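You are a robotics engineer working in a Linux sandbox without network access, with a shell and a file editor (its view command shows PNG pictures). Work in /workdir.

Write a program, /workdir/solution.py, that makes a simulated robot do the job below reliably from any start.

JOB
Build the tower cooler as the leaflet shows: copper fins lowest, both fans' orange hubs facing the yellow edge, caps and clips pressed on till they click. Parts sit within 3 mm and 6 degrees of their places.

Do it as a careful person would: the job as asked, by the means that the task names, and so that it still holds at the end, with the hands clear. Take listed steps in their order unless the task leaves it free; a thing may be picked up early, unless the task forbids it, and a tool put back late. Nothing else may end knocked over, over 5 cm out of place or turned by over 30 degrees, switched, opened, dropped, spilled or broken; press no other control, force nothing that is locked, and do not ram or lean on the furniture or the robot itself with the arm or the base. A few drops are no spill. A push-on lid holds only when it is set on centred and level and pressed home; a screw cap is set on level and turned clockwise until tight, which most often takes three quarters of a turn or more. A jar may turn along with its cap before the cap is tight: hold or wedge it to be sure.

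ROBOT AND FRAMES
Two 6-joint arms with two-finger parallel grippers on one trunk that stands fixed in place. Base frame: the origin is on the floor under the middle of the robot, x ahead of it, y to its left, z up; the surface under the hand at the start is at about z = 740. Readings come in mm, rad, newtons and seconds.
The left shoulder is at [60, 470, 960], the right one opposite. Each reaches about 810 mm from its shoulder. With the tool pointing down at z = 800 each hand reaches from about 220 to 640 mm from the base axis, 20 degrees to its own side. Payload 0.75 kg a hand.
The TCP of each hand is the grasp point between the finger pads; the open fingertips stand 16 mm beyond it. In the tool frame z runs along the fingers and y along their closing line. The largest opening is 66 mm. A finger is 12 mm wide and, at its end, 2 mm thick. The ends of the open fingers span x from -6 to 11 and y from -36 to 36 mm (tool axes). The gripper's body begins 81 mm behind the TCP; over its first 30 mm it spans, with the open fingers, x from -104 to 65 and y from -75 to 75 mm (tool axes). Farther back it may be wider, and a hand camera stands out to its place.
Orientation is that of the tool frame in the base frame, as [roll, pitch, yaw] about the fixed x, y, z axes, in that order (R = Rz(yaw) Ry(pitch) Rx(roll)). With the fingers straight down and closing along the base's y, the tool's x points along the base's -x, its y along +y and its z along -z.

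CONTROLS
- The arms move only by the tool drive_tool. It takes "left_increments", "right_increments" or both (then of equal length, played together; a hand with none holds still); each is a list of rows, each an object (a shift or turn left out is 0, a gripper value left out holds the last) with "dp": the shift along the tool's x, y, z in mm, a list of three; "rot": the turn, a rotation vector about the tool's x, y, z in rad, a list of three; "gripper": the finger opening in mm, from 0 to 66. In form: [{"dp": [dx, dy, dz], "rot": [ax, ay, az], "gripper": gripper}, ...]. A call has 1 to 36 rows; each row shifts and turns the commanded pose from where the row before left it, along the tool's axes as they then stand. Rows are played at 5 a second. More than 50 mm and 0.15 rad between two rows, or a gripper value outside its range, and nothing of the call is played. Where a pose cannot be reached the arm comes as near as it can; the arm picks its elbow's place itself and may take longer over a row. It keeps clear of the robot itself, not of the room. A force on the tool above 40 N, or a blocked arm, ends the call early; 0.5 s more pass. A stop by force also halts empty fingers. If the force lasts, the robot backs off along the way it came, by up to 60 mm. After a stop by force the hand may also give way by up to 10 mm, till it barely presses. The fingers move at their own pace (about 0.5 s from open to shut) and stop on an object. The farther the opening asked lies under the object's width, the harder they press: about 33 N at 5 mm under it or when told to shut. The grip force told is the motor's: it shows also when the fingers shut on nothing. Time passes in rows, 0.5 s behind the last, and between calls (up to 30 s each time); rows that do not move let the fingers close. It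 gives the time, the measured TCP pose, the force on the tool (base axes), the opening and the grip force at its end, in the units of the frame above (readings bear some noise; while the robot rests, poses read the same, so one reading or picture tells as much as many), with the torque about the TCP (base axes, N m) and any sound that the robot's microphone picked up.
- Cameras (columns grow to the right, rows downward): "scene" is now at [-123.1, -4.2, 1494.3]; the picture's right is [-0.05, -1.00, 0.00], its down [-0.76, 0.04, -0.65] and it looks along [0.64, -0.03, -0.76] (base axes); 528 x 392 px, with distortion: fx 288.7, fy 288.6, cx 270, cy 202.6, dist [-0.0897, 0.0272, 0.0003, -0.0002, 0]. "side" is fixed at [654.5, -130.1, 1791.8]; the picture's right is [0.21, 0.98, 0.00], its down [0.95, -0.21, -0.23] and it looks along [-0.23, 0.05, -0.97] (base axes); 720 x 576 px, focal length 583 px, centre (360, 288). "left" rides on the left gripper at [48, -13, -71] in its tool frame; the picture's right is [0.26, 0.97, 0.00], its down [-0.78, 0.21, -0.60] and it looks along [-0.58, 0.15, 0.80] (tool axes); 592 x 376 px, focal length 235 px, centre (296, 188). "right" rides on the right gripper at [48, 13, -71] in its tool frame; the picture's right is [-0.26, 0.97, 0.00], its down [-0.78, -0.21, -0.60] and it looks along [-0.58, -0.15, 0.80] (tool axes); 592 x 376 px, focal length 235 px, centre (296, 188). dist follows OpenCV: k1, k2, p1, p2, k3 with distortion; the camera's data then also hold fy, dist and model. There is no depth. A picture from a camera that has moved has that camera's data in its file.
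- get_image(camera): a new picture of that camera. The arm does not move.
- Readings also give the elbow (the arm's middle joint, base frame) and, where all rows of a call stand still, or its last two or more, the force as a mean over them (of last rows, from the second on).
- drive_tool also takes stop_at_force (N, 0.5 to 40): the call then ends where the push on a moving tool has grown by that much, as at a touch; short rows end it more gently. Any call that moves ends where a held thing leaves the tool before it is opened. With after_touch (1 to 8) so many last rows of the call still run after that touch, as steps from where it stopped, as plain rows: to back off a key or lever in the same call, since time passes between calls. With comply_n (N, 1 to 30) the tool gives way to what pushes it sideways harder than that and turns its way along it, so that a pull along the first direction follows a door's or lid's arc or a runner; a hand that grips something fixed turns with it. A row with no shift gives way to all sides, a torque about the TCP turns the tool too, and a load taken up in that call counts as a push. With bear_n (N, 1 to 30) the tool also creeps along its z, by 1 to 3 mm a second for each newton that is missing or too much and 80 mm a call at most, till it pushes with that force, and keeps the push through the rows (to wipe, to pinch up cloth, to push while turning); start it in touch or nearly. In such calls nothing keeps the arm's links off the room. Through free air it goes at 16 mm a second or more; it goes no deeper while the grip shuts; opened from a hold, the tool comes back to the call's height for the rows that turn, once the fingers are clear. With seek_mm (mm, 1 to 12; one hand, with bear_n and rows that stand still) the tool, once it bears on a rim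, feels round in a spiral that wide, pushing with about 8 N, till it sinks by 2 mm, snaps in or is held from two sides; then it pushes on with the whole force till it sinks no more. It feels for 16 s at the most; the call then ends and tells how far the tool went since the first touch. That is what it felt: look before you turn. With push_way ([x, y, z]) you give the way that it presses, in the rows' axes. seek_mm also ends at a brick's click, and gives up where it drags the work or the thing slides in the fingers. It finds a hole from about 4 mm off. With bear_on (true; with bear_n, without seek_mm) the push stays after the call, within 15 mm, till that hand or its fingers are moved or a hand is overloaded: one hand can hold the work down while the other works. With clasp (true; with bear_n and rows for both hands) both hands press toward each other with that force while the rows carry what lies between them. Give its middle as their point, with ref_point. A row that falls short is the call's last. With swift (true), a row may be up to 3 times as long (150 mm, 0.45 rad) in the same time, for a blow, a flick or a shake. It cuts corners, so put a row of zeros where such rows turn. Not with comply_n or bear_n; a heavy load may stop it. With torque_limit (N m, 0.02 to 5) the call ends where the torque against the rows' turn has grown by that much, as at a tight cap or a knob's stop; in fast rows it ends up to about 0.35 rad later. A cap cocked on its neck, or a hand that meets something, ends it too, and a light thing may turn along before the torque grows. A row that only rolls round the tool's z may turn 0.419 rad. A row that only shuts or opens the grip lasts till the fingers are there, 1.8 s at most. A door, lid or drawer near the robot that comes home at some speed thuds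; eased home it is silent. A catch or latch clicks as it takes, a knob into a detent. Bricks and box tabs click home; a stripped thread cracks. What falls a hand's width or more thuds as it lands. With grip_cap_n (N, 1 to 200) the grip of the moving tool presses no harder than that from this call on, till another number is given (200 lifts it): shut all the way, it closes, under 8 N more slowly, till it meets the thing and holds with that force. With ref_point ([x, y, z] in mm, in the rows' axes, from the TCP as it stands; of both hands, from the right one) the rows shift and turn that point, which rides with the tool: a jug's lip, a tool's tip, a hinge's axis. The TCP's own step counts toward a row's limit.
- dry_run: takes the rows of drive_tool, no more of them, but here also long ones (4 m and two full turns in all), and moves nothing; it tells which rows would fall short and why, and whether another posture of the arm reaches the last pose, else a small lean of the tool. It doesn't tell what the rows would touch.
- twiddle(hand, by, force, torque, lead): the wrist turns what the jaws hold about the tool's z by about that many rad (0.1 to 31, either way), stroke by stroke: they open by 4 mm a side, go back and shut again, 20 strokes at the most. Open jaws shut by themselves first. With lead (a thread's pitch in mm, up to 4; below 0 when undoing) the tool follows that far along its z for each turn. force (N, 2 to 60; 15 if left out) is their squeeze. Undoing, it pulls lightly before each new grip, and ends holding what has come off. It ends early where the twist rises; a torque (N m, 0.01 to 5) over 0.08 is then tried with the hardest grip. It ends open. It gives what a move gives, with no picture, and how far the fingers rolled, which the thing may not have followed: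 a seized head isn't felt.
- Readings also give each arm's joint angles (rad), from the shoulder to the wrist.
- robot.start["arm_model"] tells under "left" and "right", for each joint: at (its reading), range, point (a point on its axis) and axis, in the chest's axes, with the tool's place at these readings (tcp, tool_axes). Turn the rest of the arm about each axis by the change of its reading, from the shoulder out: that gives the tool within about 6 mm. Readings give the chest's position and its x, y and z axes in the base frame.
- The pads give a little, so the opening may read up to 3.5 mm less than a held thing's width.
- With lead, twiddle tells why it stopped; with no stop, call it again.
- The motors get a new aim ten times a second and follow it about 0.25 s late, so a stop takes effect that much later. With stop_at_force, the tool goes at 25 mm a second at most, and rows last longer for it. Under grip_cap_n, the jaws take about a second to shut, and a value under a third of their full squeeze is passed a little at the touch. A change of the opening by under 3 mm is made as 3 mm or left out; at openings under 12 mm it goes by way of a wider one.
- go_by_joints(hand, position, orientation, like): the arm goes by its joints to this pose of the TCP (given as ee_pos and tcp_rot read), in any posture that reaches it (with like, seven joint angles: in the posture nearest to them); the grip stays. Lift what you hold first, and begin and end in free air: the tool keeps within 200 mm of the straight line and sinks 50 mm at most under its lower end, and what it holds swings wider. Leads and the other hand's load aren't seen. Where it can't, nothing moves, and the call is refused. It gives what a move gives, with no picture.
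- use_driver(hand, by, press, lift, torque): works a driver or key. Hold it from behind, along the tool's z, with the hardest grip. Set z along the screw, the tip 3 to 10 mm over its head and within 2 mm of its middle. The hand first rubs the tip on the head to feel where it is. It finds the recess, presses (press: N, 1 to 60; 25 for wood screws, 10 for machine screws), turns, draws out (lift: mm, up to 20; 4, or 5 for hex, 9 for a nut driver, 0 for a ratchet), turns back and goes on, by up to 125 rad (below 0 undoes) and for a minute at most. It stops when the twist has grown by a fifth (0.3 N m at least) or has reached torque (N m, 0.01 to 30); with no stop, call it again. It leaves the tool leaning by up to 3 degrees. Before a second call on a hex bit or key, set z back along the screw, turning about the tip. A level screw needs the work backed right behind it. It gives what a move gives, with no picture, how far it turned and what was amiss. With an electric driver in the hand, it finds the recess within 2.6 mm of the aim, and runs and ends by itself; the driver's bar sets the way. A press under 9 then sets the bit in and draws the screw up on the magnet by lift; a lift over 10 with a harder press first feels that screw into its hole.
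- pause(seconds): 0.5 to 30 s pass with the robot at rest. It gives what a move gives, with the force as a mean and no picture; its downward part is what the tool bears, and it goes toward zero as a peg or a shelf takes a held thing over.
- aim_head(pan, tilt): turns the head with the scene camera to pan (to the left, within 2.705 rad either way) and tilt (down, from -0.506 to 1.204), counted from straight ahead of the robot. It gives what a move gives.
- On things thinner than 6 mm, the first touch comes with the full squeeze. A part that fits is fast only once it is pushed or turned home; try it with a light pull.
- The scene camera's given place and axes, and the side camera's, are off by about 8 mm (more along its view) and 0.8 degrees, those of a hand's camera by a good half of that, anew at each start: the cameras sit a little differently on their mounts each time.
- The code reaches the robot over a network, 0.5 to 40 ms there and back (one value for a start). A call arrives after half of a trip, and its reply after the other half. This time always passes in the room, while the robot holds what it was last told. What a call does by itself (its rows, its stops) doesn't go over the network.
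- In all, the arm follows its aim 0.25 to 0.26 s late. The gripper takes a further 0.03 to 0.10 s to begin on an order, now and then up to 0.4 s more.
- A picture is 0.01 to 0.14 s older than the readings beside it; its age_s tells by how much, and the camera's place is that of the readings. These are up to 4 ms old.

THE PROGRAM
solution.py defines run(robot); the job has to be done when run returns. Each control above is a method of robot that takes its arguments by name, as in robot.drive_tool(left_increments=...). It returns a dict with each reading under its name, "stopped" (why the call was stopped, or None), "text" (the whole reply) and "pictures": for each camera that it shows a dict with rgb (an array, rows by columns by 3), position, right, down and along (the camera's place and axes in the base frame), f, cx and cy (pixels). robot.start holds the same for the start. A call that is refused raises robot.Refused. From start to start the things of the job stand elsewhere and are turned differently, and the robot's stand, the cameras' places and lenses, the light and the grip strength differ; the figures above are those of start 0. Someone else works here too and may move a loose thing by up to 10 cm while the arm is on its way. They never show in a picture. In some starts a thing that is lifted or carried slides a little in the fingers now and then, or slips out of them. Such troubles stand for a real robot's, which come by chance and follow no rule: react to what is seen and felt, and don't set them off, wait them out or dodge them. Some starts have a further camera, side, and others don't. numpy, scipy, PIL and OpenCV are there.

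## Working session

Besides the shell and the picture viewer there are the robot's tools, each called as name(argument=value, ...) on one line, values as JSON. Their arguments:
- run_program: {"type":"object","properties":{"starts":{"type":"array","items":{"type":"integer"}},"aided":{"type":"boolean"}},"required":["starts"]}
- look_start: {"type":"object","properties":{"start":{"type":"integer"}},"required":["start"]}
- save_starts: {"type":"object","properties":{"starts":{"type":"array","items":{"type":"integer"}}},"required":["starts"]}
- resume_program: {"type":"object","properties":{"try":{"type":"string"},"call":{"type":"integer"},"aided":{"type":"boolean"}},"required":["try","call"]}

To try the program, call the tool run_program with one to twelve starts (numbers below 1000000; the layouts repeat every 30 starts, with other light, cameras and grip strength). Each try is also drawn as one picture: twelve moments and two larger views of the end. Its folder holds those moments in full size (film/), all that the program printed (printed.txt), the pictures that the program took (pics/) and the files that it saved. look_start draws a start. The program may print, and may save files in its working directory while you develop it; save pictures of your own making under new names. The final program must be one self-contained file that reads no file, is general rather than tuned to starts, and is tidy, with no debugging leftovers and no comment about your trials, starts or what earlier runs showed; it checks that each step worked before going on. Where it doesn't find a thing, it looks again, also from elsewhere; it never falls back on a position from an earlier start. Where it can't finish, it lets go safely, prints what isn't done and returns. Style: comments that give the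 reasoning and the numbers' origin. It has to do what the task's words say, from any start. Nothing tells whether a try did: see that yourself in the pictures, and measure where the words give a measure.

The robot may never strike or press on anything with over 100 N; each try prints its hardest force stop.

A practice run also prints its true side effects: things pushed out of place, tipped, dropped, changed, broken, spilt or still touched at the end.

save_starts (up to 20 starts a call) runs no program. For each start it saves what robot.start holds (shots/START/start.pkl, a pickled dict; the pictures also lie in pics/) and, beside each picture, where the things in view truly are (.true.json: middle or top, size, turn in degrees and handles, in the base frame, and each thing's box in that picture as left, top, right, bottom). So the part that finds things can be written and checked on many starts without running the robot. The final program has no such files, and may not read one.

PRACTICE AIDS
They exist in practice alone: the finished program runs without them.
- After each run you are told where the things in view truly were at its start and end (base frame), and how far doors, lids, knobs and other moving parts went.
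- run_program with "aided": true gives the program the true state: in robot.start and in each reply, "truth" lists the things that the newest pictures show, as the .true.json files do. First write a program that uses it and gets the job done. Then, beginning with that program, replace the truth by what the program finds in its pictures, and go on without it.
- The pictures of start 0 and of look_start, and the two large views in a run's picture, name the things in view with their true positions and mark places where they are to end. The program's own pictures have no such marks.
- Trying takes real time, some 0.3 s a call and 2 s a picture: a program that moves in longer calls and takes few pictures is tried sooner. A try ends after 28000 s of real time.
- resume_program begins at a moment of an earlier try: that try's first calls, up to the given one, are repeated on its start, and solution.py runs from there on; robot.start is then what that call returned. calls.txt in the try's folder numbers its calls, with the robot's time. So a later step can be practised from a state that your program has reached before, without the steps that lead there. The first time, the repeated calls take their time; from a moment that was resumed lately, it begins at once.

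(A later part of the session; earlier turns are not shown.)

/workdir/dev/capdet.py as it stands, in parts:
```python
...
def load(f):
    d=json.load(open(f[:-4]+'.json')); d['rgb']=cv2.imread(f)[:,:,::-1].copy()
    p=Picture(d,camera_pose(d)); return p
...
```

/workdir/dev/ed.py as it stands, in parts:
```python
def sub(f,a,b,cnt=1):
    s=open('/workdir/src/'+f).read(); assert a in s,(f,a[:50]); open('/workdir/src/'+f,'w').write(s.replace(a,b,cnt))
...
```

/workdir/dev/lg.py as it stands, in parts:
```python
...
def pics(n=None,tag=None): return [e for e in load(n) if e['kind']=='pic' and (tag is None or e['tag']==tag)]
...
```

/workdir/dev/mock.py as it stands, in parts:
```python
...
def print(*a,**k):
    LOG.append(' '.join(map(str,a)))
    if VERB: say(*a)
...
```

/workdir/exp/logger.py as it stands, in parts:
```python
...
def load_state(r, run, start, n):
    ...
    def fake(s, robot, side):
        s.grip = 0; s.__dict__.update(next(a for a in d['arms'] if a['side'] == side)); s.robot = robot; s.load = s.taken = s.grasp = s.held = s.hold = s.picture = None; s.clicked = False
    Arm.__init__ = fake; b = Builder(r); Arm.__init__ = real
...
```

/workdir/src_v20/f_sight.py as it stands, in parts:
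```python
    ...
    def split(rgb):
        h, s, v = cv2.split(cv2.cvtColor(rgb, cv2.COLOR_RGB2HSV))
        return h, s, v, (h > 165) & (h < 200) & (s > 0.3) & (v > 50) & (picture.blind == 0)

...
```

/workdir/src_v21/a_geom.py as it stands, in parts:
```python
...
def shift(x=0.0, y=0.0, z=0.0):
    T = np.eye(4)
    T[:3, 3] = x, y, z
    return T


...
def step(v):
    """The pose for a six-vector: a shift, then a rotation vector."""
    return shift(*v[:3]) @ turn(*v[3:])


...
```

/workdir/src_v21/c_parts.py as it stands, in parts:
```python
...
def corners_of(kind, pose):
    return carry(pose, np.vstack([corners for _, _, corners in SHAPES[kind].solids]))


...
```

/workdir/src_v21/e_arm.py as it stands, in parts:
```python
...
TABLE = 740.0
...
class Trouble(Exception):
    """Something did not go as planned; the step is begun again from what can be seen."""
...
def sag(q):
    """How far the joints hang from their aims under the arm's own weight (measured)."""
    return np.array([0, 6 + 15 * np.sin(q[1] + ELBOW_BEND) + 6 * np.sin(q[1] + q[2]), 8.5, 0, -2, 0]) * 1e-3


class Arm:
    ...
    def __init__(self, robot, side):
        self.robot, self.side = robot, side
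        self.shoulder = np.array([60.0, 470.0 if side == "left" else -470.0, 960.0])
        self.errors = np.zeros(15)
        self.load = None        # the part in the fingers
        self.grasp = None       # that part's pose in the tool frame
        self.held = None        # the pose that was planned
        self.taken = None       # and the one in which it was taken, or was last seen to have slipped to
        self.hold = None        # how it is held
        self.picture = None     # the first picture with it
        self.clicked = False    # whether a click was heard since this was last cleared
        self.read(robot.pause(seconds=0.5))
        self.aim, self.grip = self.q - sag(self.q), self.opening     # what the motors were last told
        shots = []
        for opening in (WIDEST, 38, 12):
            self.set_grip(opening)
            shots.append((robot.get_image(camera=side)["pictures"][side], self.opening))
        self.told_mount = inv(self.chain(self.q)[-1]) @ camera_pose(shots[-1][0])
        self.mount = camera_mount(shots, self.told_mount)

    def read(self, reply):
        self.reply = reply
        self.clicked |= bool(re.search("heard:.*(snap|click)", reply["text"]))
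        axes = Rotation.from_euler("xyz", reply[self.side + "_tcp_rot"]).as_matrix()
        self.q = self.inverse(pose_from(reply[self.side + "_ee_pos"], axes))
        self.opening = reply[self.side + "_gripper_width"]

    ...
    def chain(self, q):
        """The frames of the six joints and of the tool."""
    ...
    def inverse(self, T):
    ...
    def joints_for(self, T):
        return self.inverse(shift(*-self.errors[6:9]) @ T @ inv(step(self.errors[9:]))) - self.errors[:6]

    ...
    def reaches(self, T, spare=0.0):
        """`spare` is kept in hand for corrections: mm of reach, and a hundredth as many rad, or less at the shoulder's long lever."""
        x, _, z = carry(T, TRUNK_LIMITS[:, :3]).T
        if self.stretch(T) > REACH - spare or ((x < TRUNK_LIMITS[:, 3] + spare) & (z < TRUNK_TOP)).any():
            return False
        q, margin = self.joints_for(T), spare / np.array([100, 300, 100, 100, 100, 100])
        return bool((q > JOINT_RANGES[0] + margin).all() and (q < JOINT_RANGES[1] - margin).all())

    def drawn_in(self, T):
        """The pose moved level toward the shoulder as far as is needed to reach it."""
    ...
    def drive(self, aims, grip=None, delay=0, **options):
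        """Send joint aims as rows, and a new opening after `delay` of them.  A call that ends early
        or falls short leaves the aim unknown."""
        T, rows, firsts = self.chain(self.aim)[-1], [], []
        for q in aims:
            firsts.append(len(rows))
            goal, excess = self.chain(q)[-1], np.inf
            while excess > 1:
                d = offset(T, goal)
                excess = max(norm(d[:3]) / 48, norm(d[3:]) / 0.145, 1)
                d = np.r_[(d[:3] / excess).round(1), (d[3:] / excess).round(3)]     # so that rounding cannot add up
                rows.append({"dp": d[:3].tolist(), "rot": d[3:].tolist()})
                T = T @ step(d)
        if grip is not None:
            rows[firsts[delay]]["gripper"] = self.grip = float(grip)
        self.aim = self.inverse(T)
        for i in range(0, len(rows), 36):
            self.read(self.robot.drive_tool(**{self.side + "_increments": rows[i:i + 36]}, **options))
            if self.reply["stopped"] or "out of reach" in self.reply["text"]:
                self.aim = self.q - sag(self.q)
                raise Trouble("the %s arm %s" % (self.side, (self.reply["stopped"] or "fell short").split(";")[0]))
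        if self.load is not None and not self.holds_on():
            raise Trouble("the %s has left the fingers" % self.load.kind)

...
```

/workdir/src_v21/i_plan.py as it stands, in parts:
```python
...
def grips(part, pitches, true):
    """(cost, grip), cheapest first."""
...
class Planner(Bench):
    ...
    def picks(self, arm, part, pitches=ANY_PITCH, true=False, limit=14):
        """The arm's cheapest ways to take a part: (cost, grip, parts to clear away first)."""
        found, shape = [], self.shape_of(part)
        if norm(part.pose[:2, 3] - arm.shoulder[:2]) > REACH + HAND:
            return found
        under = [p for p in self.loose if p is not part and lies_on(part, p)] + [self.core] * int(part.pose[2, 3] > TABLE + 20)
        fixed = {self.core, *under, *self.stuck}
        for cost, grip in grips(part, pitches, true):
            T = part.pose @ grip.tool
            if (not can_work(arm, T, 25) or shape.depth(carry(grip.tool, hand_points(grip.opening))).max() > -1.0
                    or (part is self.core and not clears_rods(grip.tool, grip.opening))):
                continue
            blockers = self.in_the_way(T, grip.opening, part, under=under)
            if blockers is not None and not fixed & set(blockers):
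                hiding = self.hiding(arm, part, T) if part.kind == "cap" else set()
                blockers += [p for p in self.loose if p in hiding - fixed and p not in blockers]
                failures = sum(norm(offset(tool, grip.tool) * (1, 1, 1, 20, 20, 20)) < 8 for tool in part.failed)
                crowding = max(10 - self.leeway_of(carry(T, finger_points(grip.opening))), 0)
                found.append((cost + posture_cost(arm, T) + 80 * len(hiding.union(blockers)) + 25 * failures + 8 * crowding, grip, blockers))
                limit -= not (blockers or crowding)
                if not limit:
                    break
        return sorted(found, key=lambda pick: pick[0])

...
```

```bash
cd /workdir && python - <<'EOF'
exec(open('/workdir/dev/ed.py').read())
sub('i_plan.py','''        fixed = {self.core, *under, *self.stuck}
        for cost, grip in grips(part, pitches, true):
            T = part.pose @ grip.tool
''','''        fixed = {self.core, *under, *self.stuck}
        # Through an arm's errors, a part may have been measured as a little sunk into the bench.
        pose = shift(z=max(0.0, TABLE - corners_of(part.kind, part.pose)[:, 2].min())) @ part.pose
        for cost, grip in grips(part, pitches, true):
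            T = pose @ grip.tool
''')
sub('e_arm.py','''        self.clicked = False    # whether a click was heard since this was last cleared
''','''        self.clicked = False    # whether a click was heard since this was last cleared
        self.refused = []       # joint aims that the robot would not go to
''')
sub('e_arm.py','''        q, margin = self.joints_for(T), spare / np.array([100, 300, 100, 100, 100, 100])
''','''        q, margin = self.joints_for(T), spare / np.array([100, 300, 100, 100, 100, 100])
        if spare > 0 and any(np.abs(q - aim).max() < 0.1 for aim in self.refused):
            return False
''')
sub('e_arm.py','''        T, rows, firsts = self.chain(self.aim)[-1], [], []
''','''        T, rows, ends, firsts = self.chain(self.aim)[-1], [], [], []
''')
sub('e_arm.py','''                T = T @ step(d)
        if grip''','''                T = T @ step(d)
                ends.append(T)
        if grip''')
sub('e_arm.py','''                self.aim = self.q - sag(self.q)
                raise Trouble("the %s arm %s"''','''                self.aim = self.q - sag(self.q)
                self.refused += [self.inverse(ends[i + int(row) - 1]) for row in re.findall(r"row (\\d+): the arm would meet", self.reply["text"])]
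                raise Trouble("the %s arm %s"''')
EOF
sed -i "s/s.clicked = False\$/s.clicked = False; s.refused = []/" exp/logger.py; grep -c "s.refused" exp/logger.py; grep -n "clicked" dev/mock.py | head -3
python - <<'EOF'
import pickle,glob,re,collections
seen=collections.Counter()
import os
for f in sorted(glob.glob('/workdir/runs/*/debug.txt')):
    if 'fell short' in open(f,errors='ignore').read() and os.path.exists(f.replace('debug.txt','log.pkl')):
        try: L=pickle.load(open(f.replace('debug.txt','log.pkl'),'rb'))
        except Exception: continue
        for e in L:
            for l in e['out']['text'].split('\n'):
                if 'out of reach' in l: seen[re.sub(r'\d+(\.\d+)?','N',l)[:260]]+=1
for k,v in seen.most_common(12): print(v,k)
EOF
timeout 200 python t/o1.py 2>&1 | grep -v "^    " | cut -c1-260 | head -24
```

```text
1
34 left hand out of reach, approached as far as the arm can: row N (row N: the arm would meet the robot's body; short by N mm and N rad)
2 right hand out of reach, approached as far as the arm can: row N (row N: the arm can't take that pose from this posture; short by N mm and N rad)
1 right hand out of reach, approached as far as the arm can: row N (row N: the arm would meet the robot's body; short by N mm and N rad)
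True [288.39  10.09 743.39] -88.7447485817317 90 True False [386.82 -40.46 739.48] -83.07978470292032 388.0
left onward [1, 1, 10]
 true picks [(6, 0.0, 0.0, np.float64(-33.0)), (12, 0.0, 0.0, np.float64(-27.0)), (12, 0.0, 0.0, np.float64(-39.0)), (14, 8.0, 0.0, np.float64(-33.0)), (18, 0.0, 0.0, np.float64(-21.0)), (20, 8.0, 0.0, np.float64(-27.0)), (20, 8.0, 0.0, np.float64(-39.0)), (21
  meet inf
  meet inf
  meet 17.217236292107124
  meet 17.204475981491868
  meet inf
  meet inf
  meet 9.091377900008428
  meet 9.105012967970723
  meet inf
  meet inf
  meet inf
  meet 17.41255283223861
  meet 17.048688375918076
  meet 17.411041273020867
 any picks 60 [(6, 0, 0, np.float64(-33.0)), (12, 0, 0, np.float64(-27.0)), (12, 0, 0, np.float64(-39.0)), (14, 8, 0, np.float64(-33.0)), (16, 15, 0, np.float64(0.0)), (18, 0, 0, np.float64(-21.0)), (20, 8, 0, np.float64(-27.0)), (20, 8, 0, np.float64(-39.0)),
right onward []
 true picks [(6, 0.0, 0.0, np.float64(-33.0)), (12, 0.0, 0.0, np.float64(-39.0)), (12, 0.0, 0.0, np.float64(-27.0)), (14, 8.0, 0.0, np.float64(-33.0)), (16, 0.0, 0.0, np.float64(-33.0)), (18, 0.0, 0.0, np.float64(-21.0)), (20, 8.0, 0.0, np.float64(-27.0)), (22
  meet inf
  meet inf
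  meet inf
  meet inf
```

```bash
cd /workdir && python - <<'EOF'
exec(open('/workdir/dev/ed.py').read())
sub('e_arm.py','r"row (\\d+): the arm would meet"','r"\\(row (\\d+):"')
EOF
grep -n "refused" src/*.py | cut -c1-220; ./mk.sh; python dev/undef.py -u | head; python dev/unused_locals.py | head; cp -r src src_v22; cp solution.py prod_v7.py; timeout 120 python dev/mock.py none 3 1 2>&1 | tail -4 | cut -c1-200; cmp solution.py prod_v7.py
```

```text
src/e_arm.py:64:        self.refused = []       # joint aims that the robot would not go to
src/e_arm.py:121:        if spare > 0 and any(np.abs(q - aim).max() < 0.1 for aim in self.refused):
src/e_arm.py:159:                self.refused += [self.inverse(ends[i + int(row) - 1]) for row in re.findall(r"\(row (\d+):", self.reply["text"])]
none 3 (70, 153)  site 346,0 acts 28 pushes 0 t28 ok 
```

run_program(starts=[360,372,373,374,375,376,377,378,379,380,381,382])

```text
start 360: the program ran to its end; ended at 999 s after 693 calls; force stops 0; side effects: none; picture: runs/101_start360/film.png
truly, at the start (base frame, mm): cooler core middle [403.0, -77.0, 796.0], turned -84.0 degrees; fan cradle middle [518.0, -254.0, 751.0], turned -66.0 degrees; copper fin pack middle [432.0, 110.0, 759.0], turned -79.0 degrees; copper fin pack middle [485.0, 231.0, 759.0], turned -79.0 degrees; aluminium fin pack middle [338.0, 202.0, 759.0], turned -79.0 degrees; aluminium fin pack middle [506.0, 125.0, 759.0], turned -79.0 degrees; aluminium fin pack middle [359.0, 96.0, 759.0], turned -79.0 degrees; aluminium fin pack middle [411.0, 216.0, 759.0], turned -79.0 degrees; top cover middle [566.0, -87.0, 744.0], turned 158.0 degrees; cooler fan middle [311.0, -354.0, 780.0], turned -81.0 degrees; cooler fan middle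 [697.0, -383.0, 780.0], turned -149.0 degrees; pipe cap middle [460.0, -477.0, 754.0], turned -30.0 degrees; pipe cap middle [699.0, -233.0, 746.0], turned 47.0 degrees; pipe cap middle [387.0, -494.0, 746.0], turned -125.0 degrees; pipe cap middle [360.0, -434.0, 746.0], turned -169.0 degrees; fan clip middle [461.0, -392.0, 754.0], turned 172.0 degrees
truly, at the end (base frame, mm): cooler core middle [382.0, -44.0, 796.0], turned -82.0 degrees; fan cradle middle [383.0, -44.0, 779.0], turned -81.0 degrees; copper fin pack middle [383.0, -44.0, 788.0], turned -81.0 degrees; copper fin pack middle [383.0, -44.0, 797.0], turned -81.0 degrees; aluminium fin pack middle [383.0, -43.0, 822.0], turned -81.0 degrees; aluminium fin pack middle [383.0, -44.0, 814.0], turned -81.0 degrees; aluminium fin pack middle [383.0, -44.0, 805.0], turned -81.0 degrees; aluminium fin pack middle [382.0, -43.0, 830.0], turned -82.0 degrees; top cover middle [383.0, -43.0, 839.0], turned -82.0 degrees; cooler fan middle [348.0, -50.0, 817.0], turned -81.0 degrees; cooler fan middle [418.0, -39.0, 817.0], turned -82.0 degrees; pipe cap middle [368.0, -28.0, 850.0], turned 26.0 degrees; pipe cap middle [397.0, -59.0, 850.0], turned 86.0 degrees; pipe cap middle [373.0, -62.0, 850.0], turned -98.0 degrees; pipe cap middle [392.0, -25.0, 850.0], turned -114.0 degrees; fan clip middle [378.0, -10.0, 856.0], turned -82.0 degrees
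Once more, as the right arm stopped in row 5 (right hand): the held thing left the tool.
Once more, as the right arm stopped in row 4 (right hand): the held thing left the tool.
The cooler is built.

start 372: the program ran to its end; ended at 1201 s after 805 calls; force stops 0; side effects: none; picture: runs/101_start372/film.png
truly, at the start (base frame, mm): cooler core middle [512.0, 31.0, 796.0], turned -87.0 degrees; fan cradle middle [435.0, -129.0, 751.0], turned -152.0 degrees; copper fin pack middle [430.0, 188.0, 759.0], turned -102.0 degrees; copper fin pack middle [525.0, 279.0, 759.0], turned -102.0 degrees; aluminium fin pack middle [378.0, 309.0, 759.0], turned -102.0 degrees; aluminium fin pack middle [503.0, 173.0, 759.0], turned -102.0 degrees; aluminium fin pack middle [356.0, 203.0, 759.0], turned -102.0 degrees; aluminium fin pack middle [452.0, 294.0, 759.0], turned -102.0 degrees; top cover middle [593.0, -112.0, 744.0], turned 144.0 degrees; cooler fan middle [671.0, -270.0, 780.0], turned -99.0 degrees; cooler fan middle [612.0, -255.0, 780.0], turned -109.0 degrees; pipe cap middle [345.0, -85.0, 746.0], turned -128.0 degrees; pipe cap middle [310.0, -164.0, 746.0], turned 82.0 degrees; pipe cap middle [338.0, -214.0, 746.0], turned 100.0 degrees; fan clip middle [628.0, -166.0, 746.0], turned 109.0 degrees; fan clip middle [378.0, 18.0, 746.0], turned 166.0 degrees
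truly, at the end (base frame, mm): cooler core middle [330.0, 9.0, 796.0], turned -78.0 degrees; fan cradle middle [331.0, 8.0, 779.0], turned -78.0 degrees; copper fin pack middle [330.0, 8.0, 788.0], turned -78.0 degrees; copper fin pack middle [331.0, 8.0, 797.0], turned -78.0 degrees; aluminium fin pack middle [331.0, 9.0, 822.0], turned -79.0 degrees; aluminium fin pack middle [331.0, 9.0, 814.0], turned -78.0 degrees; aluminium fin pack middle [330.0, 9.0, 805.0], turned -78.0 degrees; aluminium fin pack middle [330.0, 8.0, 830.0], turned -78.0 degrees; top cover middle [330.0, 9.0, 839.0], turned -78.0 degrees; cooler fan middle [296.0, 1.0, 817.0], turned -78.0 degrees; cooler fan middle [365.0, 15.0, 817.0], turned -78.0 degrees; pipe cap middle [339.0, 28.0, 850.0], turned -130.0 degrees; pipe cap middle [322.0, -10.0, 850.0], turned 94.0 degrees; pipe cap middle [346.0, -5.0, 850.0], turned 36.0 degrees; pipe cap middle [315.0, 23.0, 850.0], turned 113.0 degrees; fan clip middle [337.0, -24.0, 856.0], turned 102.0 degrees
Once more, as the core is not where it was.
The cooler is built.

start 373: the program ran to its end; ended at 1053 s after 721 calls; force stops 0; side effects: none; picture: runs/101_start373/film.png
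truly, at the start (base frame, mm): cooler core middle [434.0, 51.0, 796.0], turned -81.0 degrees; fan cradle middle [575.0, 3.0, 751.0], turned 1.0 degrees; copper fin pack middle [382.0, 219.0, 759.0], turned -91.0 degrees; copper fin pack middle [458.0, 326.0, 759.0], turned -91.0 degrees; aluminium fin pack middle [308.0, 328.0, 759.0], turned -91.0 degrees; aluminium fin pack middle [457.0, 218.0, 759.0], turned -91.0 degrees; aluminium fin pack middle [307.0, 220.0, 759.0], turned -91.0 degrees; aluminium fin pack middle [383.0, 327.0, 759.0], turned -91.0 degrees; top cover middle [278.0, 108.0, 744.0], turned -169.0 degrees; cooler fan middle [461.0, -95.0, 780.0], turned 57.0 degrees; cooler fan middle [584.0, -325.0, 780.0], turned 76.0 degrees; pipe cap middle [254.0, -264.0, 746.0], turned -22.0 degrees; pipe cap middle [286.0, -262.0, 746.0], turned -131.0 degrees; pipe cap middle [326.0, 51.0, 746.0], turned -102.0 degrees; pipe cap middle [352.0, -295.0, 754.0], turned -93.0 degrees; fan clip middle [335.0, -104.0, 746.0], turned 154.0 degrees
truly, at the end (base frame, mm): cooler core middle [325.0, 6.0, 796.0], turned -85.0 degrees; fan cradle middle [324.0, 5.0, 779.0], turned -85.0 degrees; copper fin pack middle [324.0, 6.0, 788.0], turned -85.0 degrees; copper fin pack middle [324.0, 6.0, 797.0], turned -85.0 degrees; aluminium fin pack middle [324.0, 6.0, 822.0], turned -85.0 degrees; aluminium fin pack middle [324.0, 6.0, 814.0], turned -85.0 degrees; aluminium fin pack middle [324.0, 6.0, 805.0], turned -85.0 degrees; aluminium fin pack middle [324.0, 6.0, 830.0], turned -85.0 degrees; top cover middle [324.0, 6.0, 839.0], turned -85.0 degrees; cooler fan middle [359.0, 8.0, 817.0], turned -85.0 degrees; cooler fan middle [290.0, 2.0, 817.0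], turned -85.0 degrees; pipe cap middle [338.0, -10.0, 850.0], turned 0.0 degrees; pipe cap middle [335.0, 24.0, 850.0], turned -109.0 degrees; pipe cap middle [314.0, -12.0, 850.0], turned -131.0 degrees; pipe cap middle [311.0, 22.0, 850.0], turned -57.0 degrees; fan clip middle [328.0, -28.0, 856.0], turned 95.0 degrees
Once more, as the right arm cannot reach a pose.
Once more, as the right arm stopped in row 7 (right hand): the held thing left the tool.
Once more, as the cap is not where it was.
The cooler is built.

start 374: the program ran to its end; ended at 1029 s after 696 calls; force stops 0; side effects: none; picture: runs/101_start374/film.png
truly, at the start (base frame, mm): cooler core middle [479.0, -60.0, 796.0], turned -89.0 degrees; fan cradle middle [370.0, -245.0, 751.0], turned 29.0 degrees; copper fin pack middle [402.0, 97.0, 759.0], turned -101.0 degrees; copper fin pack middle [497.0, 188.0, 759.0], turned -101.0 degrees; aluminium fin pack middle [350.0, 218.0, 759.0], turned -101.0 degrees; aluminium fin pack middle [476.0, 82.0, 759.0], turned -101.0 degrees; aluminium fin pack middle [328.0, 112.0, 759.0], turned -101.0 degrees; aluminium fin pack middle [423.0, 203.0, 759.0], turned -101.0 degrees; top cover middle [313.0, -35.0, 744.0], turned 124.0 degrees; cooler fan middle [587.0, -104.0, 780.0], turned -104.0 degrees; cooler fan middle [522.0, -263.0, 780.0], turned -16.0 degrees; pipe cap middle [672.0, -419.0, 746.0], turned 54.0 degrees; pipe cap middle [545.0, -213.0, 746.0], turned -113.0 degrees; pipe cap middle [587.0, -366.0, 746.0], turned 35.0 degrees; fan clip middle [365.0, -394.0, 752.0], turned 169.0 degrees; fan clip middle [342.0, -65.0, 754.0], turned 89.0 degrees
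truly, at the end (base frame, mm): cooler core middle [372.0, -34.0, 796.0], turned -88.0 degrees; fan cradle middle [373.0, -34.0, 779.0], turned 92.0 degrees; copper fin pack middle [373.0, -34.0, 788.0], turned -88.0 degrees; copper fin pack middle [373.0, -34.0, 797.0], turned -88.0 degrees; aluminium fin pack middle [373.0, -34.0, 830.0], turned -88.0 degrees; aluminium fin pack middle [373.0, -34.0, 814.0], turned -88.0 degrees; aluminium fin pack middle [373.0, -34.0, 805.0], turned -88.0 degrees; aluminium fin pack middle [373.0, -34.0, 822.0], turned -88.0 degrees; top cover middle [373.0, -34.0, 839.0], turned 92.0 degrees; cooler fan middle [408.0, -32.0, 817.0], turned -88.0 degrees; cooler fan middle [337.0, -34.0, 817.0], turned -88.0 degrees; pipe cap middle [385.0, -50.0, 850.0], turned 101.0 degrees; pipe cap middle [361.0, -51.0, 850.0], turned -107.0 degrees; pipe cap middle [384.0, -17.0, 850.0], turned -20.0 degrees; pipe cap middle [360.0, -17.0, 850.0], turned 82.0 degrees; fan clip middle [374.0, -68.0, 856.0], turned -88.0 degrees
Once more, as the core is not where it was.
The cooler is built.

start 375: the program ran to its end; ended at 1190 s after 801 calls; force stops 0; side effects: none; picture: runs/101_start375/film.png
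truly, at the start (base frame, mm): cooler core middle [422.0, 77.0, 796.0], turned 71.0 degrees; fan cradle middle [308.0, -63.0, 751.0], turned -89.0 degrees; copper fin pack middle [482.0, 262.0, 759.0], turned -73.0 degrees; copper fin pack middle [522.0, 387.0, 759.0], turned -73.0 degrees; aluminium fin pack middle [379.0, 342.0, 759.0], turned -73.0 degrees; aluminium fin pack middle [554.0, 284.0, 759.0], turned -73.0 degrees; aluminium fin pack middle [411.0, 239.0, 759.0], turned -73.0 degrees; aluminium fin pack middle [450.0, 365.0, 759.0], turned -73.0 degrees; top cover middle [508.0, -119.0, 744.0], turned -117.0 degrees; cooler fan middle [558.0, 34.0, 780.0], turned 64.0 degrees; cooler fan middle [517.0, -265.0, 780.0], turned -150.0 degrees; pipe cap middle [323.0, -134.0, 746.0], turned 82.0 degrees; pipe cap middle [385.0, -342.0, 746.0], turned 142.0 degrees; pipe cap middle [258.0, -168.0, 746.0], turned -22.0 degrees; pipe cap middle [398.0, -88.0, 746.0], turned 91.0 degrees; fan clip middle [676.0, -191.0, 746.0], turned -157.0 degrees
truly, at the end (base frame, mm): cooler core middle [342.0, 12.0, 796.0], turned 67.0 degrees; fan cradle middle [342.0, 12.0, 779.0], turned -113.0 degrees; copper fin pack middle [342.0, 12.0, 788.0], turned -113.0 degrees; copper fin pack middle [342.0, 12.0, 797.0], turned -113.0 degrees; aluminium fin pack middle [342.0, 12.0, 814.0], turned -113.0 degrees; aluminium fin pack middle [342.0, 13.0, 822.0], turned -113.0 degrees; aluminium fin pack middle [342.0, 12.0, 805.0], turned -113.0 degrees; aluminium fin pack middle [341.0, 12.0, 830.0], turned -113.0 degrees; top cover middle [342.0, 13.0, 839.0], turned -113.0 degrees; cooler fan middle [374.0, -1.0, 817.0], turned 67.0 degrees; cooler fan middle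 [310.0, 26.0, 817.0], turned 67.0 degrees; pipe cap middle [338.0, 32.0, 850.0], turned 102.0 degrees; pipe cap middle [324.0, 1.0, 850.0], turned -168.0 degrees; pipe cap middle [346.0, -8.0, 850.0], turned 4.0 degrees; pipe cap middle [360.0, 23.0, 850.0], turned 141.0 degrees; fan clip middle [355.0, 43.0, 856.0], turned -113.0 degrees
The cooler is built.

start 376: the program ran to its end; ended at 985 s after 641 calls; force stops 0; side effects: none; picture: runs/101_start376/film.png
truly, at the start (base frame, mm): cooler core middle [365.0, -26.0, 796.0], turned 139.0 degrees; fan cradle middle [328.0, -188.0, 751.0], turned 11.0 degrees; copper fin pack middle [464.0, 168.0, 759.0], turned -81.0 degrees; copper fin pack middle [520.0, 287.0, 759.0], turned -81.0 degrees; aluminium fin pack middle [372.0, 263.0, 759.0], turned -81.0 degrees; aluminium fin pack middle [538.0, 180.0, 759.0], turned -81.0 degrees; aluminium fin pack middle [390.0, 156.0, 759.0], turned -81.0 degrees; aluminium fin pack middle [446.0, 275.0, 759.0], turned -81.0 degrees; top cover middle [454.0, -160.0, 744.0], turned -178.0 degrees; cooler fan middle [552.0, -277.0, 780.0], turned -43.0 degrees; cooler fan middle [537.0, 56.0, 780.0], turned -23.0 degrees; pipe cap middle [608.0, -162.0, 746.0], turned -162.0 degrees; pipe cap middle [535.0, -387.0, 746.0], turned 173.0 degrees; pipe cap middle [559.0, -192.0, 746.0], turned -54.0 degrees; pipe cap middle [319.0, -342.0, 754.0], turned 65.0 degrees; fan clip middle [395.0, -340.0, 754.0], turned -79.0 degrees
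truly, at the end (base frame, mm): cooler core middle [317.0, -6.0, 796.0], turned 135.0 degrees; fan cradle middle [316.0, -6.0, 779.0], turned 135.0 degrees; copper fin pack middle [317.0, -6.0, 788.0], turned -45.0 degrees; copper fin pack middle [317.0, -6.0, 797.0], turned -45.0 degrees; aluminium fin pack middle [317.0, -6.0, 814.0], turned -45.0 degrees; aluminium fin pack middle [317.0, -6.0, 822.0], turned -45.0 degrees; aluminium fin pack middle [317.0, -6.0, 805.0], turned -45.0 degrees; aluminium fin pack middle [317.0, -6.0, 830.0], turned -45.0 degrees; top cover middle [317.0, -6.0, 839.0], turned -45.0 degrees; cooler fan middle [341.0, 19.0, 817.0], turned 22.0 degrees; cooler fan middle [292.0, -31.0, 817.0], turned 135.0 degrees; pipe cap middle [297.0, -3.0, 850.0], turned -130.0 degrees; pipe cap middle [313.0, 14.0, 850.0], turned -96.0 degrees; pipe cap middle [321.0, -27.0, 850.0], turned -21.0 degrees; pipe cap middle [338.0, -9.0, 850.0], turned 97.0 degrees; fan clip middle [341.0, -30.0, 856.0], turned -44.0 degrees
Once more, as the cap is not where it was.
Once more, as the right arm stopped in row 5 (right hand): the held thing left the tool.
Once more, as the fingers met something beside the clip.
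Once more, as the fingers met something beside the clip.
The cooler is built.

start 377: the program ran to its end; ended at 1082 s after 735 calls; force stops 0; side effects: none; picture: runs/101_start377/film.png
truly, at the start (base frame, mm): cooler core middle [500.0, 65.0, 796.0], turned -90.0 degrees; fan cradle middle [448.0, -84.0, 751.0], turned -92.0 degrees; copper fin pack middle [543.0, 245.0, 759.0], turned -97.0 degrees; copper fin pack middle [630.0, 343.0, 759.0], turned -97.0 degrees; aluminium fin pack middle [481.0, 361.0, 759.0], turned -97.0 degrees; aluminium fin pack middle [617.0, 236.0, 759.0], turned -97.0 degrees; aluminium fin pack middle [468.0, 254.0, 759.0], turned -97.0 degrees; aluminium fin pack middle [556.0, 352.0, 759.0], turned -97.0 degrees; top cover middle [614.0, 71.0, 744.0], turned 171.0 degrees; cooler fan middle [447.0, -345.0, 780.0], turned -31.0 degrees; cooler fan middle [370.0, 30.0, 780.0], turned -103.0 degrees; pipe cap middle [555.0, -298.0, 746.0], turned 167.0 degrees; pipe cap middle [599.0, -116.0, 746.0], turned -50.0 degrees; pipe cap middle [399.0, 127.0, 746.0], turned 179.0 degrees; pipe cap middle [617.0, -295.0, 746.0], turned -27.0 degrees; fan clip middle [338.0, -283.0, 749.0], turned 153.0 degrees
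truly, at the end (base frame, mm): cooler core middle [345.0, -1.0, 796.0], turned -98.0 degrees; fan cradle middle [345.0, -1.0, 779.0], turned -97.0 degrees; copper fin pack middle [345.0, -1.0, 788.0], turned -97.0 degrees; copper fin pack middle [345.0, -1.0, 797.0], turned -97.0 degrees; aluminium fin pack middle [345.0, -1.0, 814.0], turned -98.0 degrees; aluminium fin pack middle [344.0, -1.0, 830.0], turned -98.0 degrees; aluminium fin pack middle [344.0, -1.0, 805.0], turned -98.0 degrees; aluminium fin pack middle [344.0, -2.0, 822.0], turned -98.0 degrees; top cover middle [344.0, -1.0, 839.0], turned 82.0 degrees; cooler fan middle [380.0, -6.0, 817.0], turned -98.0 degrees; cooler fan middle [310.0, 4.0, 817.0], turned -97.0 degrees; pipe cap middle [331.0, -17.0, 850.0], turned -151.0 degrees; pipe cap middle [354.0, -20.0, 850.0], turned -24.0 degrees; pipe cap middle [335.0, 17.0, 850.0], turned 177.0 degrees; pipe cap middle [359.0, 14.0, 850.0], turned 15.0 degrees; fan clip middle [349.0, 32.0, 856.0], turned 83.0 degrees
The cooler is built.

start 378: the program ran to its end; ended at 967 s after 653 calls; force stops 0; side effects: none; picture: runs/101_start378/film.png
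truly, at the start (base frame, mm): cooler core middle [380.0, 10.0, 796.0], turned 2.0 degrees; fan cradle middle [357.0, -134.0, 751.0], turned 97.0 degrees; copper fin pack middle [502.0, 204.0, 759.0], turned -104.0 degrees; copper fin pack middle [601.0, 292.0, 759.0], turned -104.0 degrees; aluminium fin pack middle [455.0, 327.0, 759.0], turned -104.0 degrees; aluminium fin pack middle [575.0, 187.0, 759.0], turned -104.0 degrees; aluminium fin pack middle [429.0, 222.0, 759.0], turned -104.0 degrees; aluminium fin pack middle [528.0, 309.0, 759.0], turned -104.0 degrees; top cover middle [678.0, -307.0, 744.0], turned 131.0 degrees; cooler fan middle [643.0, -133.0, 780.0], turned -156.0 degrees; cooler fan middle [568.0, -10.0, 780.0], turned -160.0 degrees; pipe cap middle [667.0, -275.0, 754.0], turned 30.0 degrees; pipe cap middle [576.0, -134.0, 746.0], turned -103.0 degrees; pipe cap middle [482.0, -120.0, 746.0], turned -153.0 degrees; pipe cap middle [618.0, 38.0, 746.0], turned -175.0 degrees; fan clip middle [465.0, -379.0, 750.0], turned -59.0 degrees
truly, at the end (base frame, mm): cooler core middle [342.0, -2.0, 796.0], turned 3.0 degrees; fan cradle middle [342.0, -2.0, 779.0], turned 3.0 degrees; copper fin pack middle [342.0, -2.0, 788.0], turned 3.0 degrees; copper fin pack middle [342.0, -2.0, 797.0], turned 3.0 degrees; aluminium fin pack middle [342.0, -2.0, 814.0], turned 3.0 degrees; aluminium fin pack middle [342.0, -2.0, 830.0], turned 3.0 degrees; aluminium fin pack middle [342.0, -2.0, 805.0], turned 3.0 degrees; aluminium fin pack middle [343.0, -2.0, 822.0], turned 3.0 degrees; top cover middle [343.0, -2.0, 839.0], turned -177.0 degrees; cooler fan middle [340.0, 32.0, 817.0], turned 3.0 degrees; cooler fan middle [344.0, -37.0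, 817.0], turned 3.0 degrees; pipe cap middle [360.0, -13.0, 850.0], turned 69.0 degrees; pipe cap middle [325.0, 9.0, 850.0], turned -65.0 degrees; pipe cap middle [326.0, -15.0, 850.0], turned -131.0 degrees; pipe cap middle [359.0, 11.0, 850.0], turned -110.0 degrees; fan clip middle [308.0, -4.0, 856.0], turned 3.0 degrees
The cooler is built.

start 379: the program ran to its end; ended at 930 s after 625 calls; force stops 0; side effects: none; picture: runs/101_start379/film.png
truly, at the start (base frame, mm): cooler core middle [355.0, -71.0, 796.0], turned 32.0 degrees; fan cradle middle [325.0, -247.0, 751.0], turned -89.0 degrees; copper fin pack middle [464.0, 109.0, 759.0], turned -76.0 degrees; copper fin pack middle [510.0, 232.0, 759.0], turned -76.0 degrees; aluminium fin pack middle [365.0, 195.0, 759.0], turned -76.0 degrees; aluminium fin pack middle [537.0, 128.0, 759.0], turned -76.0 degrees; aluminium fin pack middle [392.0, 91.0, 759.0], turned -76.0 degrees; aluminium fin pack middle [438.0, 214.0, 759.0], turned -76.0 degrees; top cover middle [640.0, -405.0, 744.0], turned 21.0 degrees; cooler fan middle [499.0, -229.0, 780.0], turned -130.0 degrees; cooler fan middle [503.0, -107.0, 780.0], turned -153.0 degrees; pipe cap middle [422.0, -444.0, 754.0], turned 42.0 degrees; pipe cap middle [405.0, -209.0, 746.0], turned -111.0 degrees; pipe cap middle [491.0, -433.0, 746.0], turned -60.0 degrees; pipe cap middle [572.0, -65.0, 746.0], turned 26.0 degrees; fan clip middle [488.0, -509.0, 746.0], turned -81.0 degrees
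truly, at the end (base frame, mm): cooler core middle [324.0, -24.0, 796.0], turned 50.0 degrees; fan cradle middle [324.0, -23.0, 779.0], turned -131.0 degrees; copper fin pack middle [323.0, -24.0, 788.0], turned -131.0 degrees; copper fin pack middle [323.0, -23.0, 797.0], turned -131.0 degrees; aluminium fin pack middle [324.0, -24.0, 814.0], turned -131.0 degrees; aluminium fin pack middle [324.0, -23.0, 830.0], turned -131.0 degrees; aluminium fin pack middle [323.0, -23.0, 805.0], turned -131.0 degrees; aluminium fin pack middle [323.0, -24.0, 822.0], turned -131.0 degrees; top cover middle [324.0, -23.0, 839.0], turned 49.0 degrees; cooler fan middle [350.0, -46.0, 817.0], turned 50.0 degrees; cooler fan middle [297.0, 0.0, 817.0], turned 49.0 degrees; pipe cap middle [322.0, -44.0, 850.0], turned 102.0 degrees; pipe cap middle [303.0, -29.0, 850.0], turned -92.0 degrees; pipe cap middle [344.0, -18.0, 850.0], turned 6.0 degrees; pipe cap middle [325.0, -3.0, 850.0], turned 46.0 degrees; fan clip middle [301.0, -49.0, 856.0], turned -131.0 degrees
Once more, as the right arm stopped in row 7 (right hand): the held thing left the tool.
Once more, as the right arm stopped in row 7 (right hand): the held thing left the tool.
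The cooler is built.

start 380: the program ran to its end; ended at 1072 s after 714 calls; force stops 0; side effects: none; picture: runs/101_start380/film.png
truly, at the start (base frame, mm): cooler core middle [518.0, -21.0, 796.0], turned 170.0 degrees; fan cradle middle [532.0, -192.0, 751.0], turned 93.0 degrees; copper fin pack middle [420.0, 160.0, 759.0], turned -111.0 degrees; copper fin pack middle [529.0, 234.0, 759.0], turned -111.0 degrees; aluminium fin pack middle [389.0, 288.0, 759.0], turned -111.0 degrees; aluminium fin pack middle [490.0, 133.0, 759.0], turned -111.0 degrees; aluminium fin pack middle [350.0, 187.0, 759.0], turned -111.0 degrees; aluminium fin pack middle [459.0, 261.0, 759.0], turned -111.0 degrees; top cover middle [361.0, -113.0, 744.0], turned 162.0 degrees; cooler fan middle [585.0, -313.0, 780.0], turned -18.0 degrees; cooler fan middle [581.0, -442.0, 780.0], turned -12.0 degrees; pipe cap middle [465.0, -111.0, 746.0], turned -8.0 degrees; pipe cap middle [676.0, -270.0, 746.0], turned -106.0 degrees; pipe cap middle [344.0, -404.0, 746.0], turned 33.0 degrees; pipe cap middle [464.0, -430.0, 746.0], turned -139.0 degrees; fan clip middle [309.0, -328.0, 746.0], turned -155.0 degrees
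truly, at the end (base frame, mm): cooler core middle [353.0, -3.0, 796.0], turned 170.0 degrees; fan cradle middle [353.0, -3.0, 779.0], turned -10.0 degrees; copper fin pack middle [353.0, -3.0, 788.0], turned -10.0 degrees; copper fin pack middle [353.0, -3.0, 797.0], turned -10.0 degrees; aluminium fin pack middle [354.0, -3.0, 822.0], turned -10.0 degrees; aluminium fin pack middle [353.0, -3.0, 814.0], turned -10.0 degrees; aluminium fin pack middle [353.0, -3.0, 805.0], turned -10.0 degrees; aluminium fin pack middle [353.0, -3.0, 830.0], turned -10.0 degrees; top cover middle [353.0, -3.0, 839.0], turned 170.0 degrees; cooler fan middle [359.0, 31.0, 817.0], turned 170.0 degrees; cooler fan middle [346.0, -38.0, 817.0], turned 170.0 degrees; pipe cap middle [339.0, 12.0, 850.0], turned 5.0 degrees; pipe cap middle [334.0, -12.0, 850.0], turned -35.0 degrees; pipe cap middle [372.0, 6.0, 850.0], turned 79.0 degrees; pipe cap middle [368.0, -18.0, 850.0], turned -78.0 degrees; fan clip middle [320.0, 3.0, 856.0], turned -10.0 degrees
Once more, as the core is not where it was.
The cooler is built.

start 381: the program ran to its end; ended at 1084 s after 708 calls; force stops 0; side effects: none; picture: runs/101_start381/film.png
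truly, at the start (base frame, mm): cooler core middle [512.0, 26.0, 796.0], turned -74.0 degrees; fan cradle middle [462.0, -129.0, 751.0], turned 4.0 degrees; copper fin pack middle [508.0, 200.0, 759.0], turned -103.0 degrees; copper fin pack middle [605.0, 289.0, 759.0], turned -103.0 degrees; aluminium fin pack middle [459.0, 322.0, 759.0], turned -103.0 degrees; aluminium fin pack middle [582.0, 184.0, 759.0], turned -103.0 degrees; aluminium fin pack middle [435.0, 217.0, 759.0], turned -103.0 degrees; aluminium fin pack middle [532.0, 306.0, 759.0], turned -103.0 degrees; top cover middle [595.0, -173.0, 744.0], turned -8.0 degrees; cooler fan middle [603.0, -257.0, 780.0], turned 41.0 degrees; cooler fan middle [701.0, -301.0, 780.0], turned -156.0 degrees; pipe cap middle [409.0, -49.0, 746.0], turned -126.0 degrees; pipe cap middle [313.0, -107.0, 746.0], turned -12.0 degrees; pipe cap middle [631.0, -120.0, 746.0], turned 91.0 degrees; pipe cap middle [533.0, -276.0, 746.0], turned -143.0 degrees; fan clip middle [597.0, -387.0, 746.0], turned -165.0 degrees
truly, at the end (base frame, mm): cooler core middle [345.0, -2.0, 796.0], turned -16.0 degrees; fan cradle middle [345.0, -2.0, 779.0], turned -16.0 degrees; copper fin pack middle [345.0, -2.0, 788.0], turned -16.0 degrees; copper fin pack middle [344.0, -2.0, 797.0], turned -16.0 degrees; aluminium fin pack middle [345.0, -2.0, 814.0], turned -16.0 degrees; aluminium fin pack middle [345.0, -2.0, 830.0], turned -16.0 degrees; aluminium fin pack middle [345.0, -2.0, 805.0], turned -16.0 degrees; aluminium fin pack middle [345.0, -2.0, 822.0], turned -16.0 degrees; top cover middle [345.0, -2.0, 839.0], turned -16.0 degrees; cooler fan middle [335.0, -36.0, 817.0], turned -16.0 degrees; cooler fan middle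 [355.0, 32.0, 817.0], turned -16.0 degrees; pipe cap middle [325.0, -9.0, 850.0], turned -169.0 degrees; pipe cap middle [332.0, 14.0, 850.0], turned 19.0 degrees; pipe cap middle [364.0, 5.0, 850.0], turned 123.0 degrees; pipe cap middle [358.0, -18.0, 850.0], turned -93.0 degrees; fan clip middle [377.0, -12.0, 856.0], turned 164.0 degrees
The cooler is built.

start 382: the program ran to its end; ended at 1270 s after 837 calls; force stops 0; side effects: none; picture: runs/101_start382/film.png
truly, at the start (base frame, mm): cooler core middle [537.0, 32.0, 796.0], turned -90.0 degrees; fan cradle middle [476.0, -117.0, 751.0], turned 151.0 degrees; copper fin pack middle [523.0, 202.0, 759.0], turned -95.0 degrees; copper fin pack middle [608.0, 302.0, 759.0], turned -95.0 degrees; aluminium fin pack middle [458.0, 316.0, 759.0], turned -95.0 degrees; aluminium fin pack middle [597.0, 195.0, 759.0], turned -95.0 degrees; aluminium fin pack middle [448.0, 209.0, 759.0], turned -95.0 degrees; aluminium fin pack middle [533.0, 309.0, 759.0], turned -95.0 degrees; top cover middle [602.0, -87.0, 744.0], turned -178.0 degrees; cooler fan middle [430.0, 82.0, 780.0], turned -63.0 degrees; cooler fan middle [634.0, -198.0, 780.0], turned 123.0 degrees; pipe cap middle [462.0, -252.0, 754.0], turned -61.0 degrees; pipe cap middle [446.0, -16.0, 746.0], turned -176.0 degrees; pipe cap middle [370.0, -110.0, 746.0], turned -36.0 degrees; pipe cap middle [593.0, -83.0, 754.0], turned -153.0 degrees; fan clip middle [687.0, -340.0, 746.0], turned -39.0 degrees
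truly, at the end (base frame, mm): cooler core middle [356.0, -22.0, 796.0], turned -79.0 degrees; fan cradle middle [356.0, -22.0, 779.0], turned -79.0 degrees; copper fin pack middle [357.0, -22.0, 788.0], turned -79.0 degrees; copper fin pack middle [357.0, -22.0, 797.0], turned -79.0 degrees; aluminium fin pack middle [357.0, -22.0, 814.0], turned -79.0 degrees; aluminium fin pack middle [357.0, -22.0, 830.0], turned -80.0 degrees; aluminium fin pack middle [357.0, -22.0, 805.0], turned -79.0 degrees; aluminium fin pack middle [357.0, -22.0, 822.0], turned -79.0 degrees; top cover middle [357.0, -21.0, 839.0], turned -80.0 degrees; cooler fan middle [322.0, -29.0, 817.0], turned -80.0 degrees; cooler fan middle [391.0, -16.0, 817.0], turned -79.0 degrees; pipe cap middle [365.0, -3.0, 850.0], turned -37.0 degrees; pipe cap middle [341.0, -7.0, 850.0], turned 161.0 degrees; pipe cap middle [371.0, -36.0, 850.0], turned -73.0 degrees; pipe cap middle [348.0, -41.0, 850.0], turned -142.0 degrees; fan clip middle [363.0, -55.0, 856.0], turned 101.0 degrees
Once more, as the core is not where it was.
The cooler is built.
```

```bash
cd /workdir && cat dev/sheet.py | head -30; python dev/sheet.py 101 | tail -1; ls runs/101_start376/ runs/101_start376/film | head -40 | tr '\n' ' '
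```

```text
import sys,glob,os,cv2,numpy as np
run=sys.argv[1]
tiles=[]
for d in sorted(glob.glob('runs/%s_start*'%run)):
    im=cv2.imread(sorted(glob.glob(d+'/film/*.png'))[-1])
    b,g,r=[im[...,i].astype(int) for i in range(3)]
    m=(r>70)&(r>2*g)&(r>1.7*b)
    h,w=m.shape
    m[:int(h*.42)]=0; m[:, :int(w*.33)]=0; m[:,int(w*.7):]=0
    ys,xs=np.nonzero(m)
    cx,cy=(int(np.median(xs)),int(np.median(ys))) if len(xs) else (w//2,h//2)
    x0=int(np.clip(cx-40,0,w-80));y0=int(np.clip(cy-28,0,h-70))
    t=cv2.resize(im[y0:y0+70,x0:x0+80],None,fx=4.5,fy=4.5,interpolation=cv2.INTER_CUBIC)
    cv2.putText(t,d.split('start')[-1],(5,20),0,0.7,(0,255,255),2)
    tiles.append(t)
print(im.shape)
while len(tiles)%4: tiles.append(np.zeros_like(tiles[0]))
cv2.imwrite('sheet_%s.png'%run,np.vstack([np.hstack(tiles[i:i+4]) for i in range(0,len(tiles),4)]))
(400, 640, 3)
runs/101_start376/: calls.txt film film.png pics printed.txt solution.py  runs/101_start376/film: 00_0s.png 01_35s.png 02_78s.png 03_116s.png 04_166s.png 05_244s.png 06_341s.png 07_468s.png 08_645s.png 09_755s.png 10_882s.png 11_985s.png 
```

View /workdir/runs/101_start376/film.png

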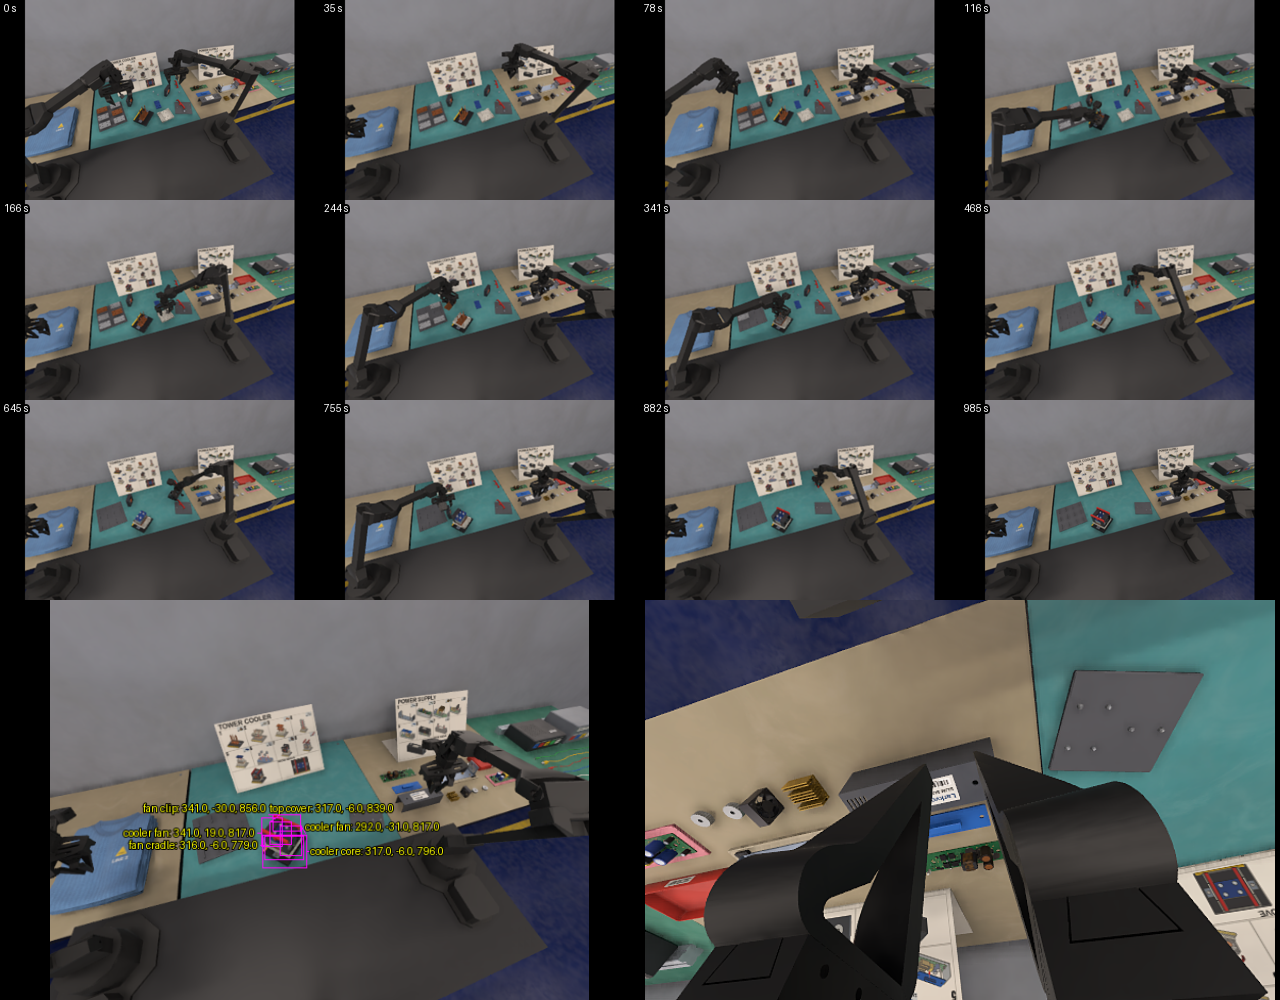

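```bash
cd /workdir && ls runs/101_start376/pics/*.png | xargs -n1 basename | tail -56 | tr '\n' ' '; python - <<'EOF'
import glob,cv2,numpy as np
fs=sorted(glob.glob('/workdir/runs/101_start376/pics/*.png'))[-48:]
ims=[]
for f in fs:
    im=cv2.resize(cv2.imread(f),(296,188),interpolation=cv2.INTER_AREA); cv2.putText(im,f.split('/')[-1][:-4],(3,14),0,0.45,(0,255,255),1); ims.append(im)
cv2.imwrite('/workdir/v/pics.png',np.vstack([np.hstack(ims[i:i+6]) for i in range(0,48,6)]))
EOF
```

```text
413_right.png 415_right.png 428_right.png 430_right.png 436_right.png 442_right.png 444_right.png 446_right.png 448_right.png 463_right.png 465_right.png 467_right.png 469_right.png 484_right.png 486_right.png 488_right.png 490_right.png 492_right.png 499_right.png 501_right.png 520_right.png 526_left.png 528_left.png 530_left.png 537_left.png 539_left.png 545_left.png 547_left.png 550_left.png 556_left.png 558_left.png 580_left.png 585_right.png 587_right.png 589_right.png 595_right.png 597_right.png 599_left.png 601_left.png 612_left.png 614_left.png 629_right.png 631_right.png 639_right.png 641_right.png 648_right.png 650_right.png 652_right.png 654_right.png 656_right.png 662_right.png 664_right.png 667_left.png 669_left.png 679_left.png 682_left.png 
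```

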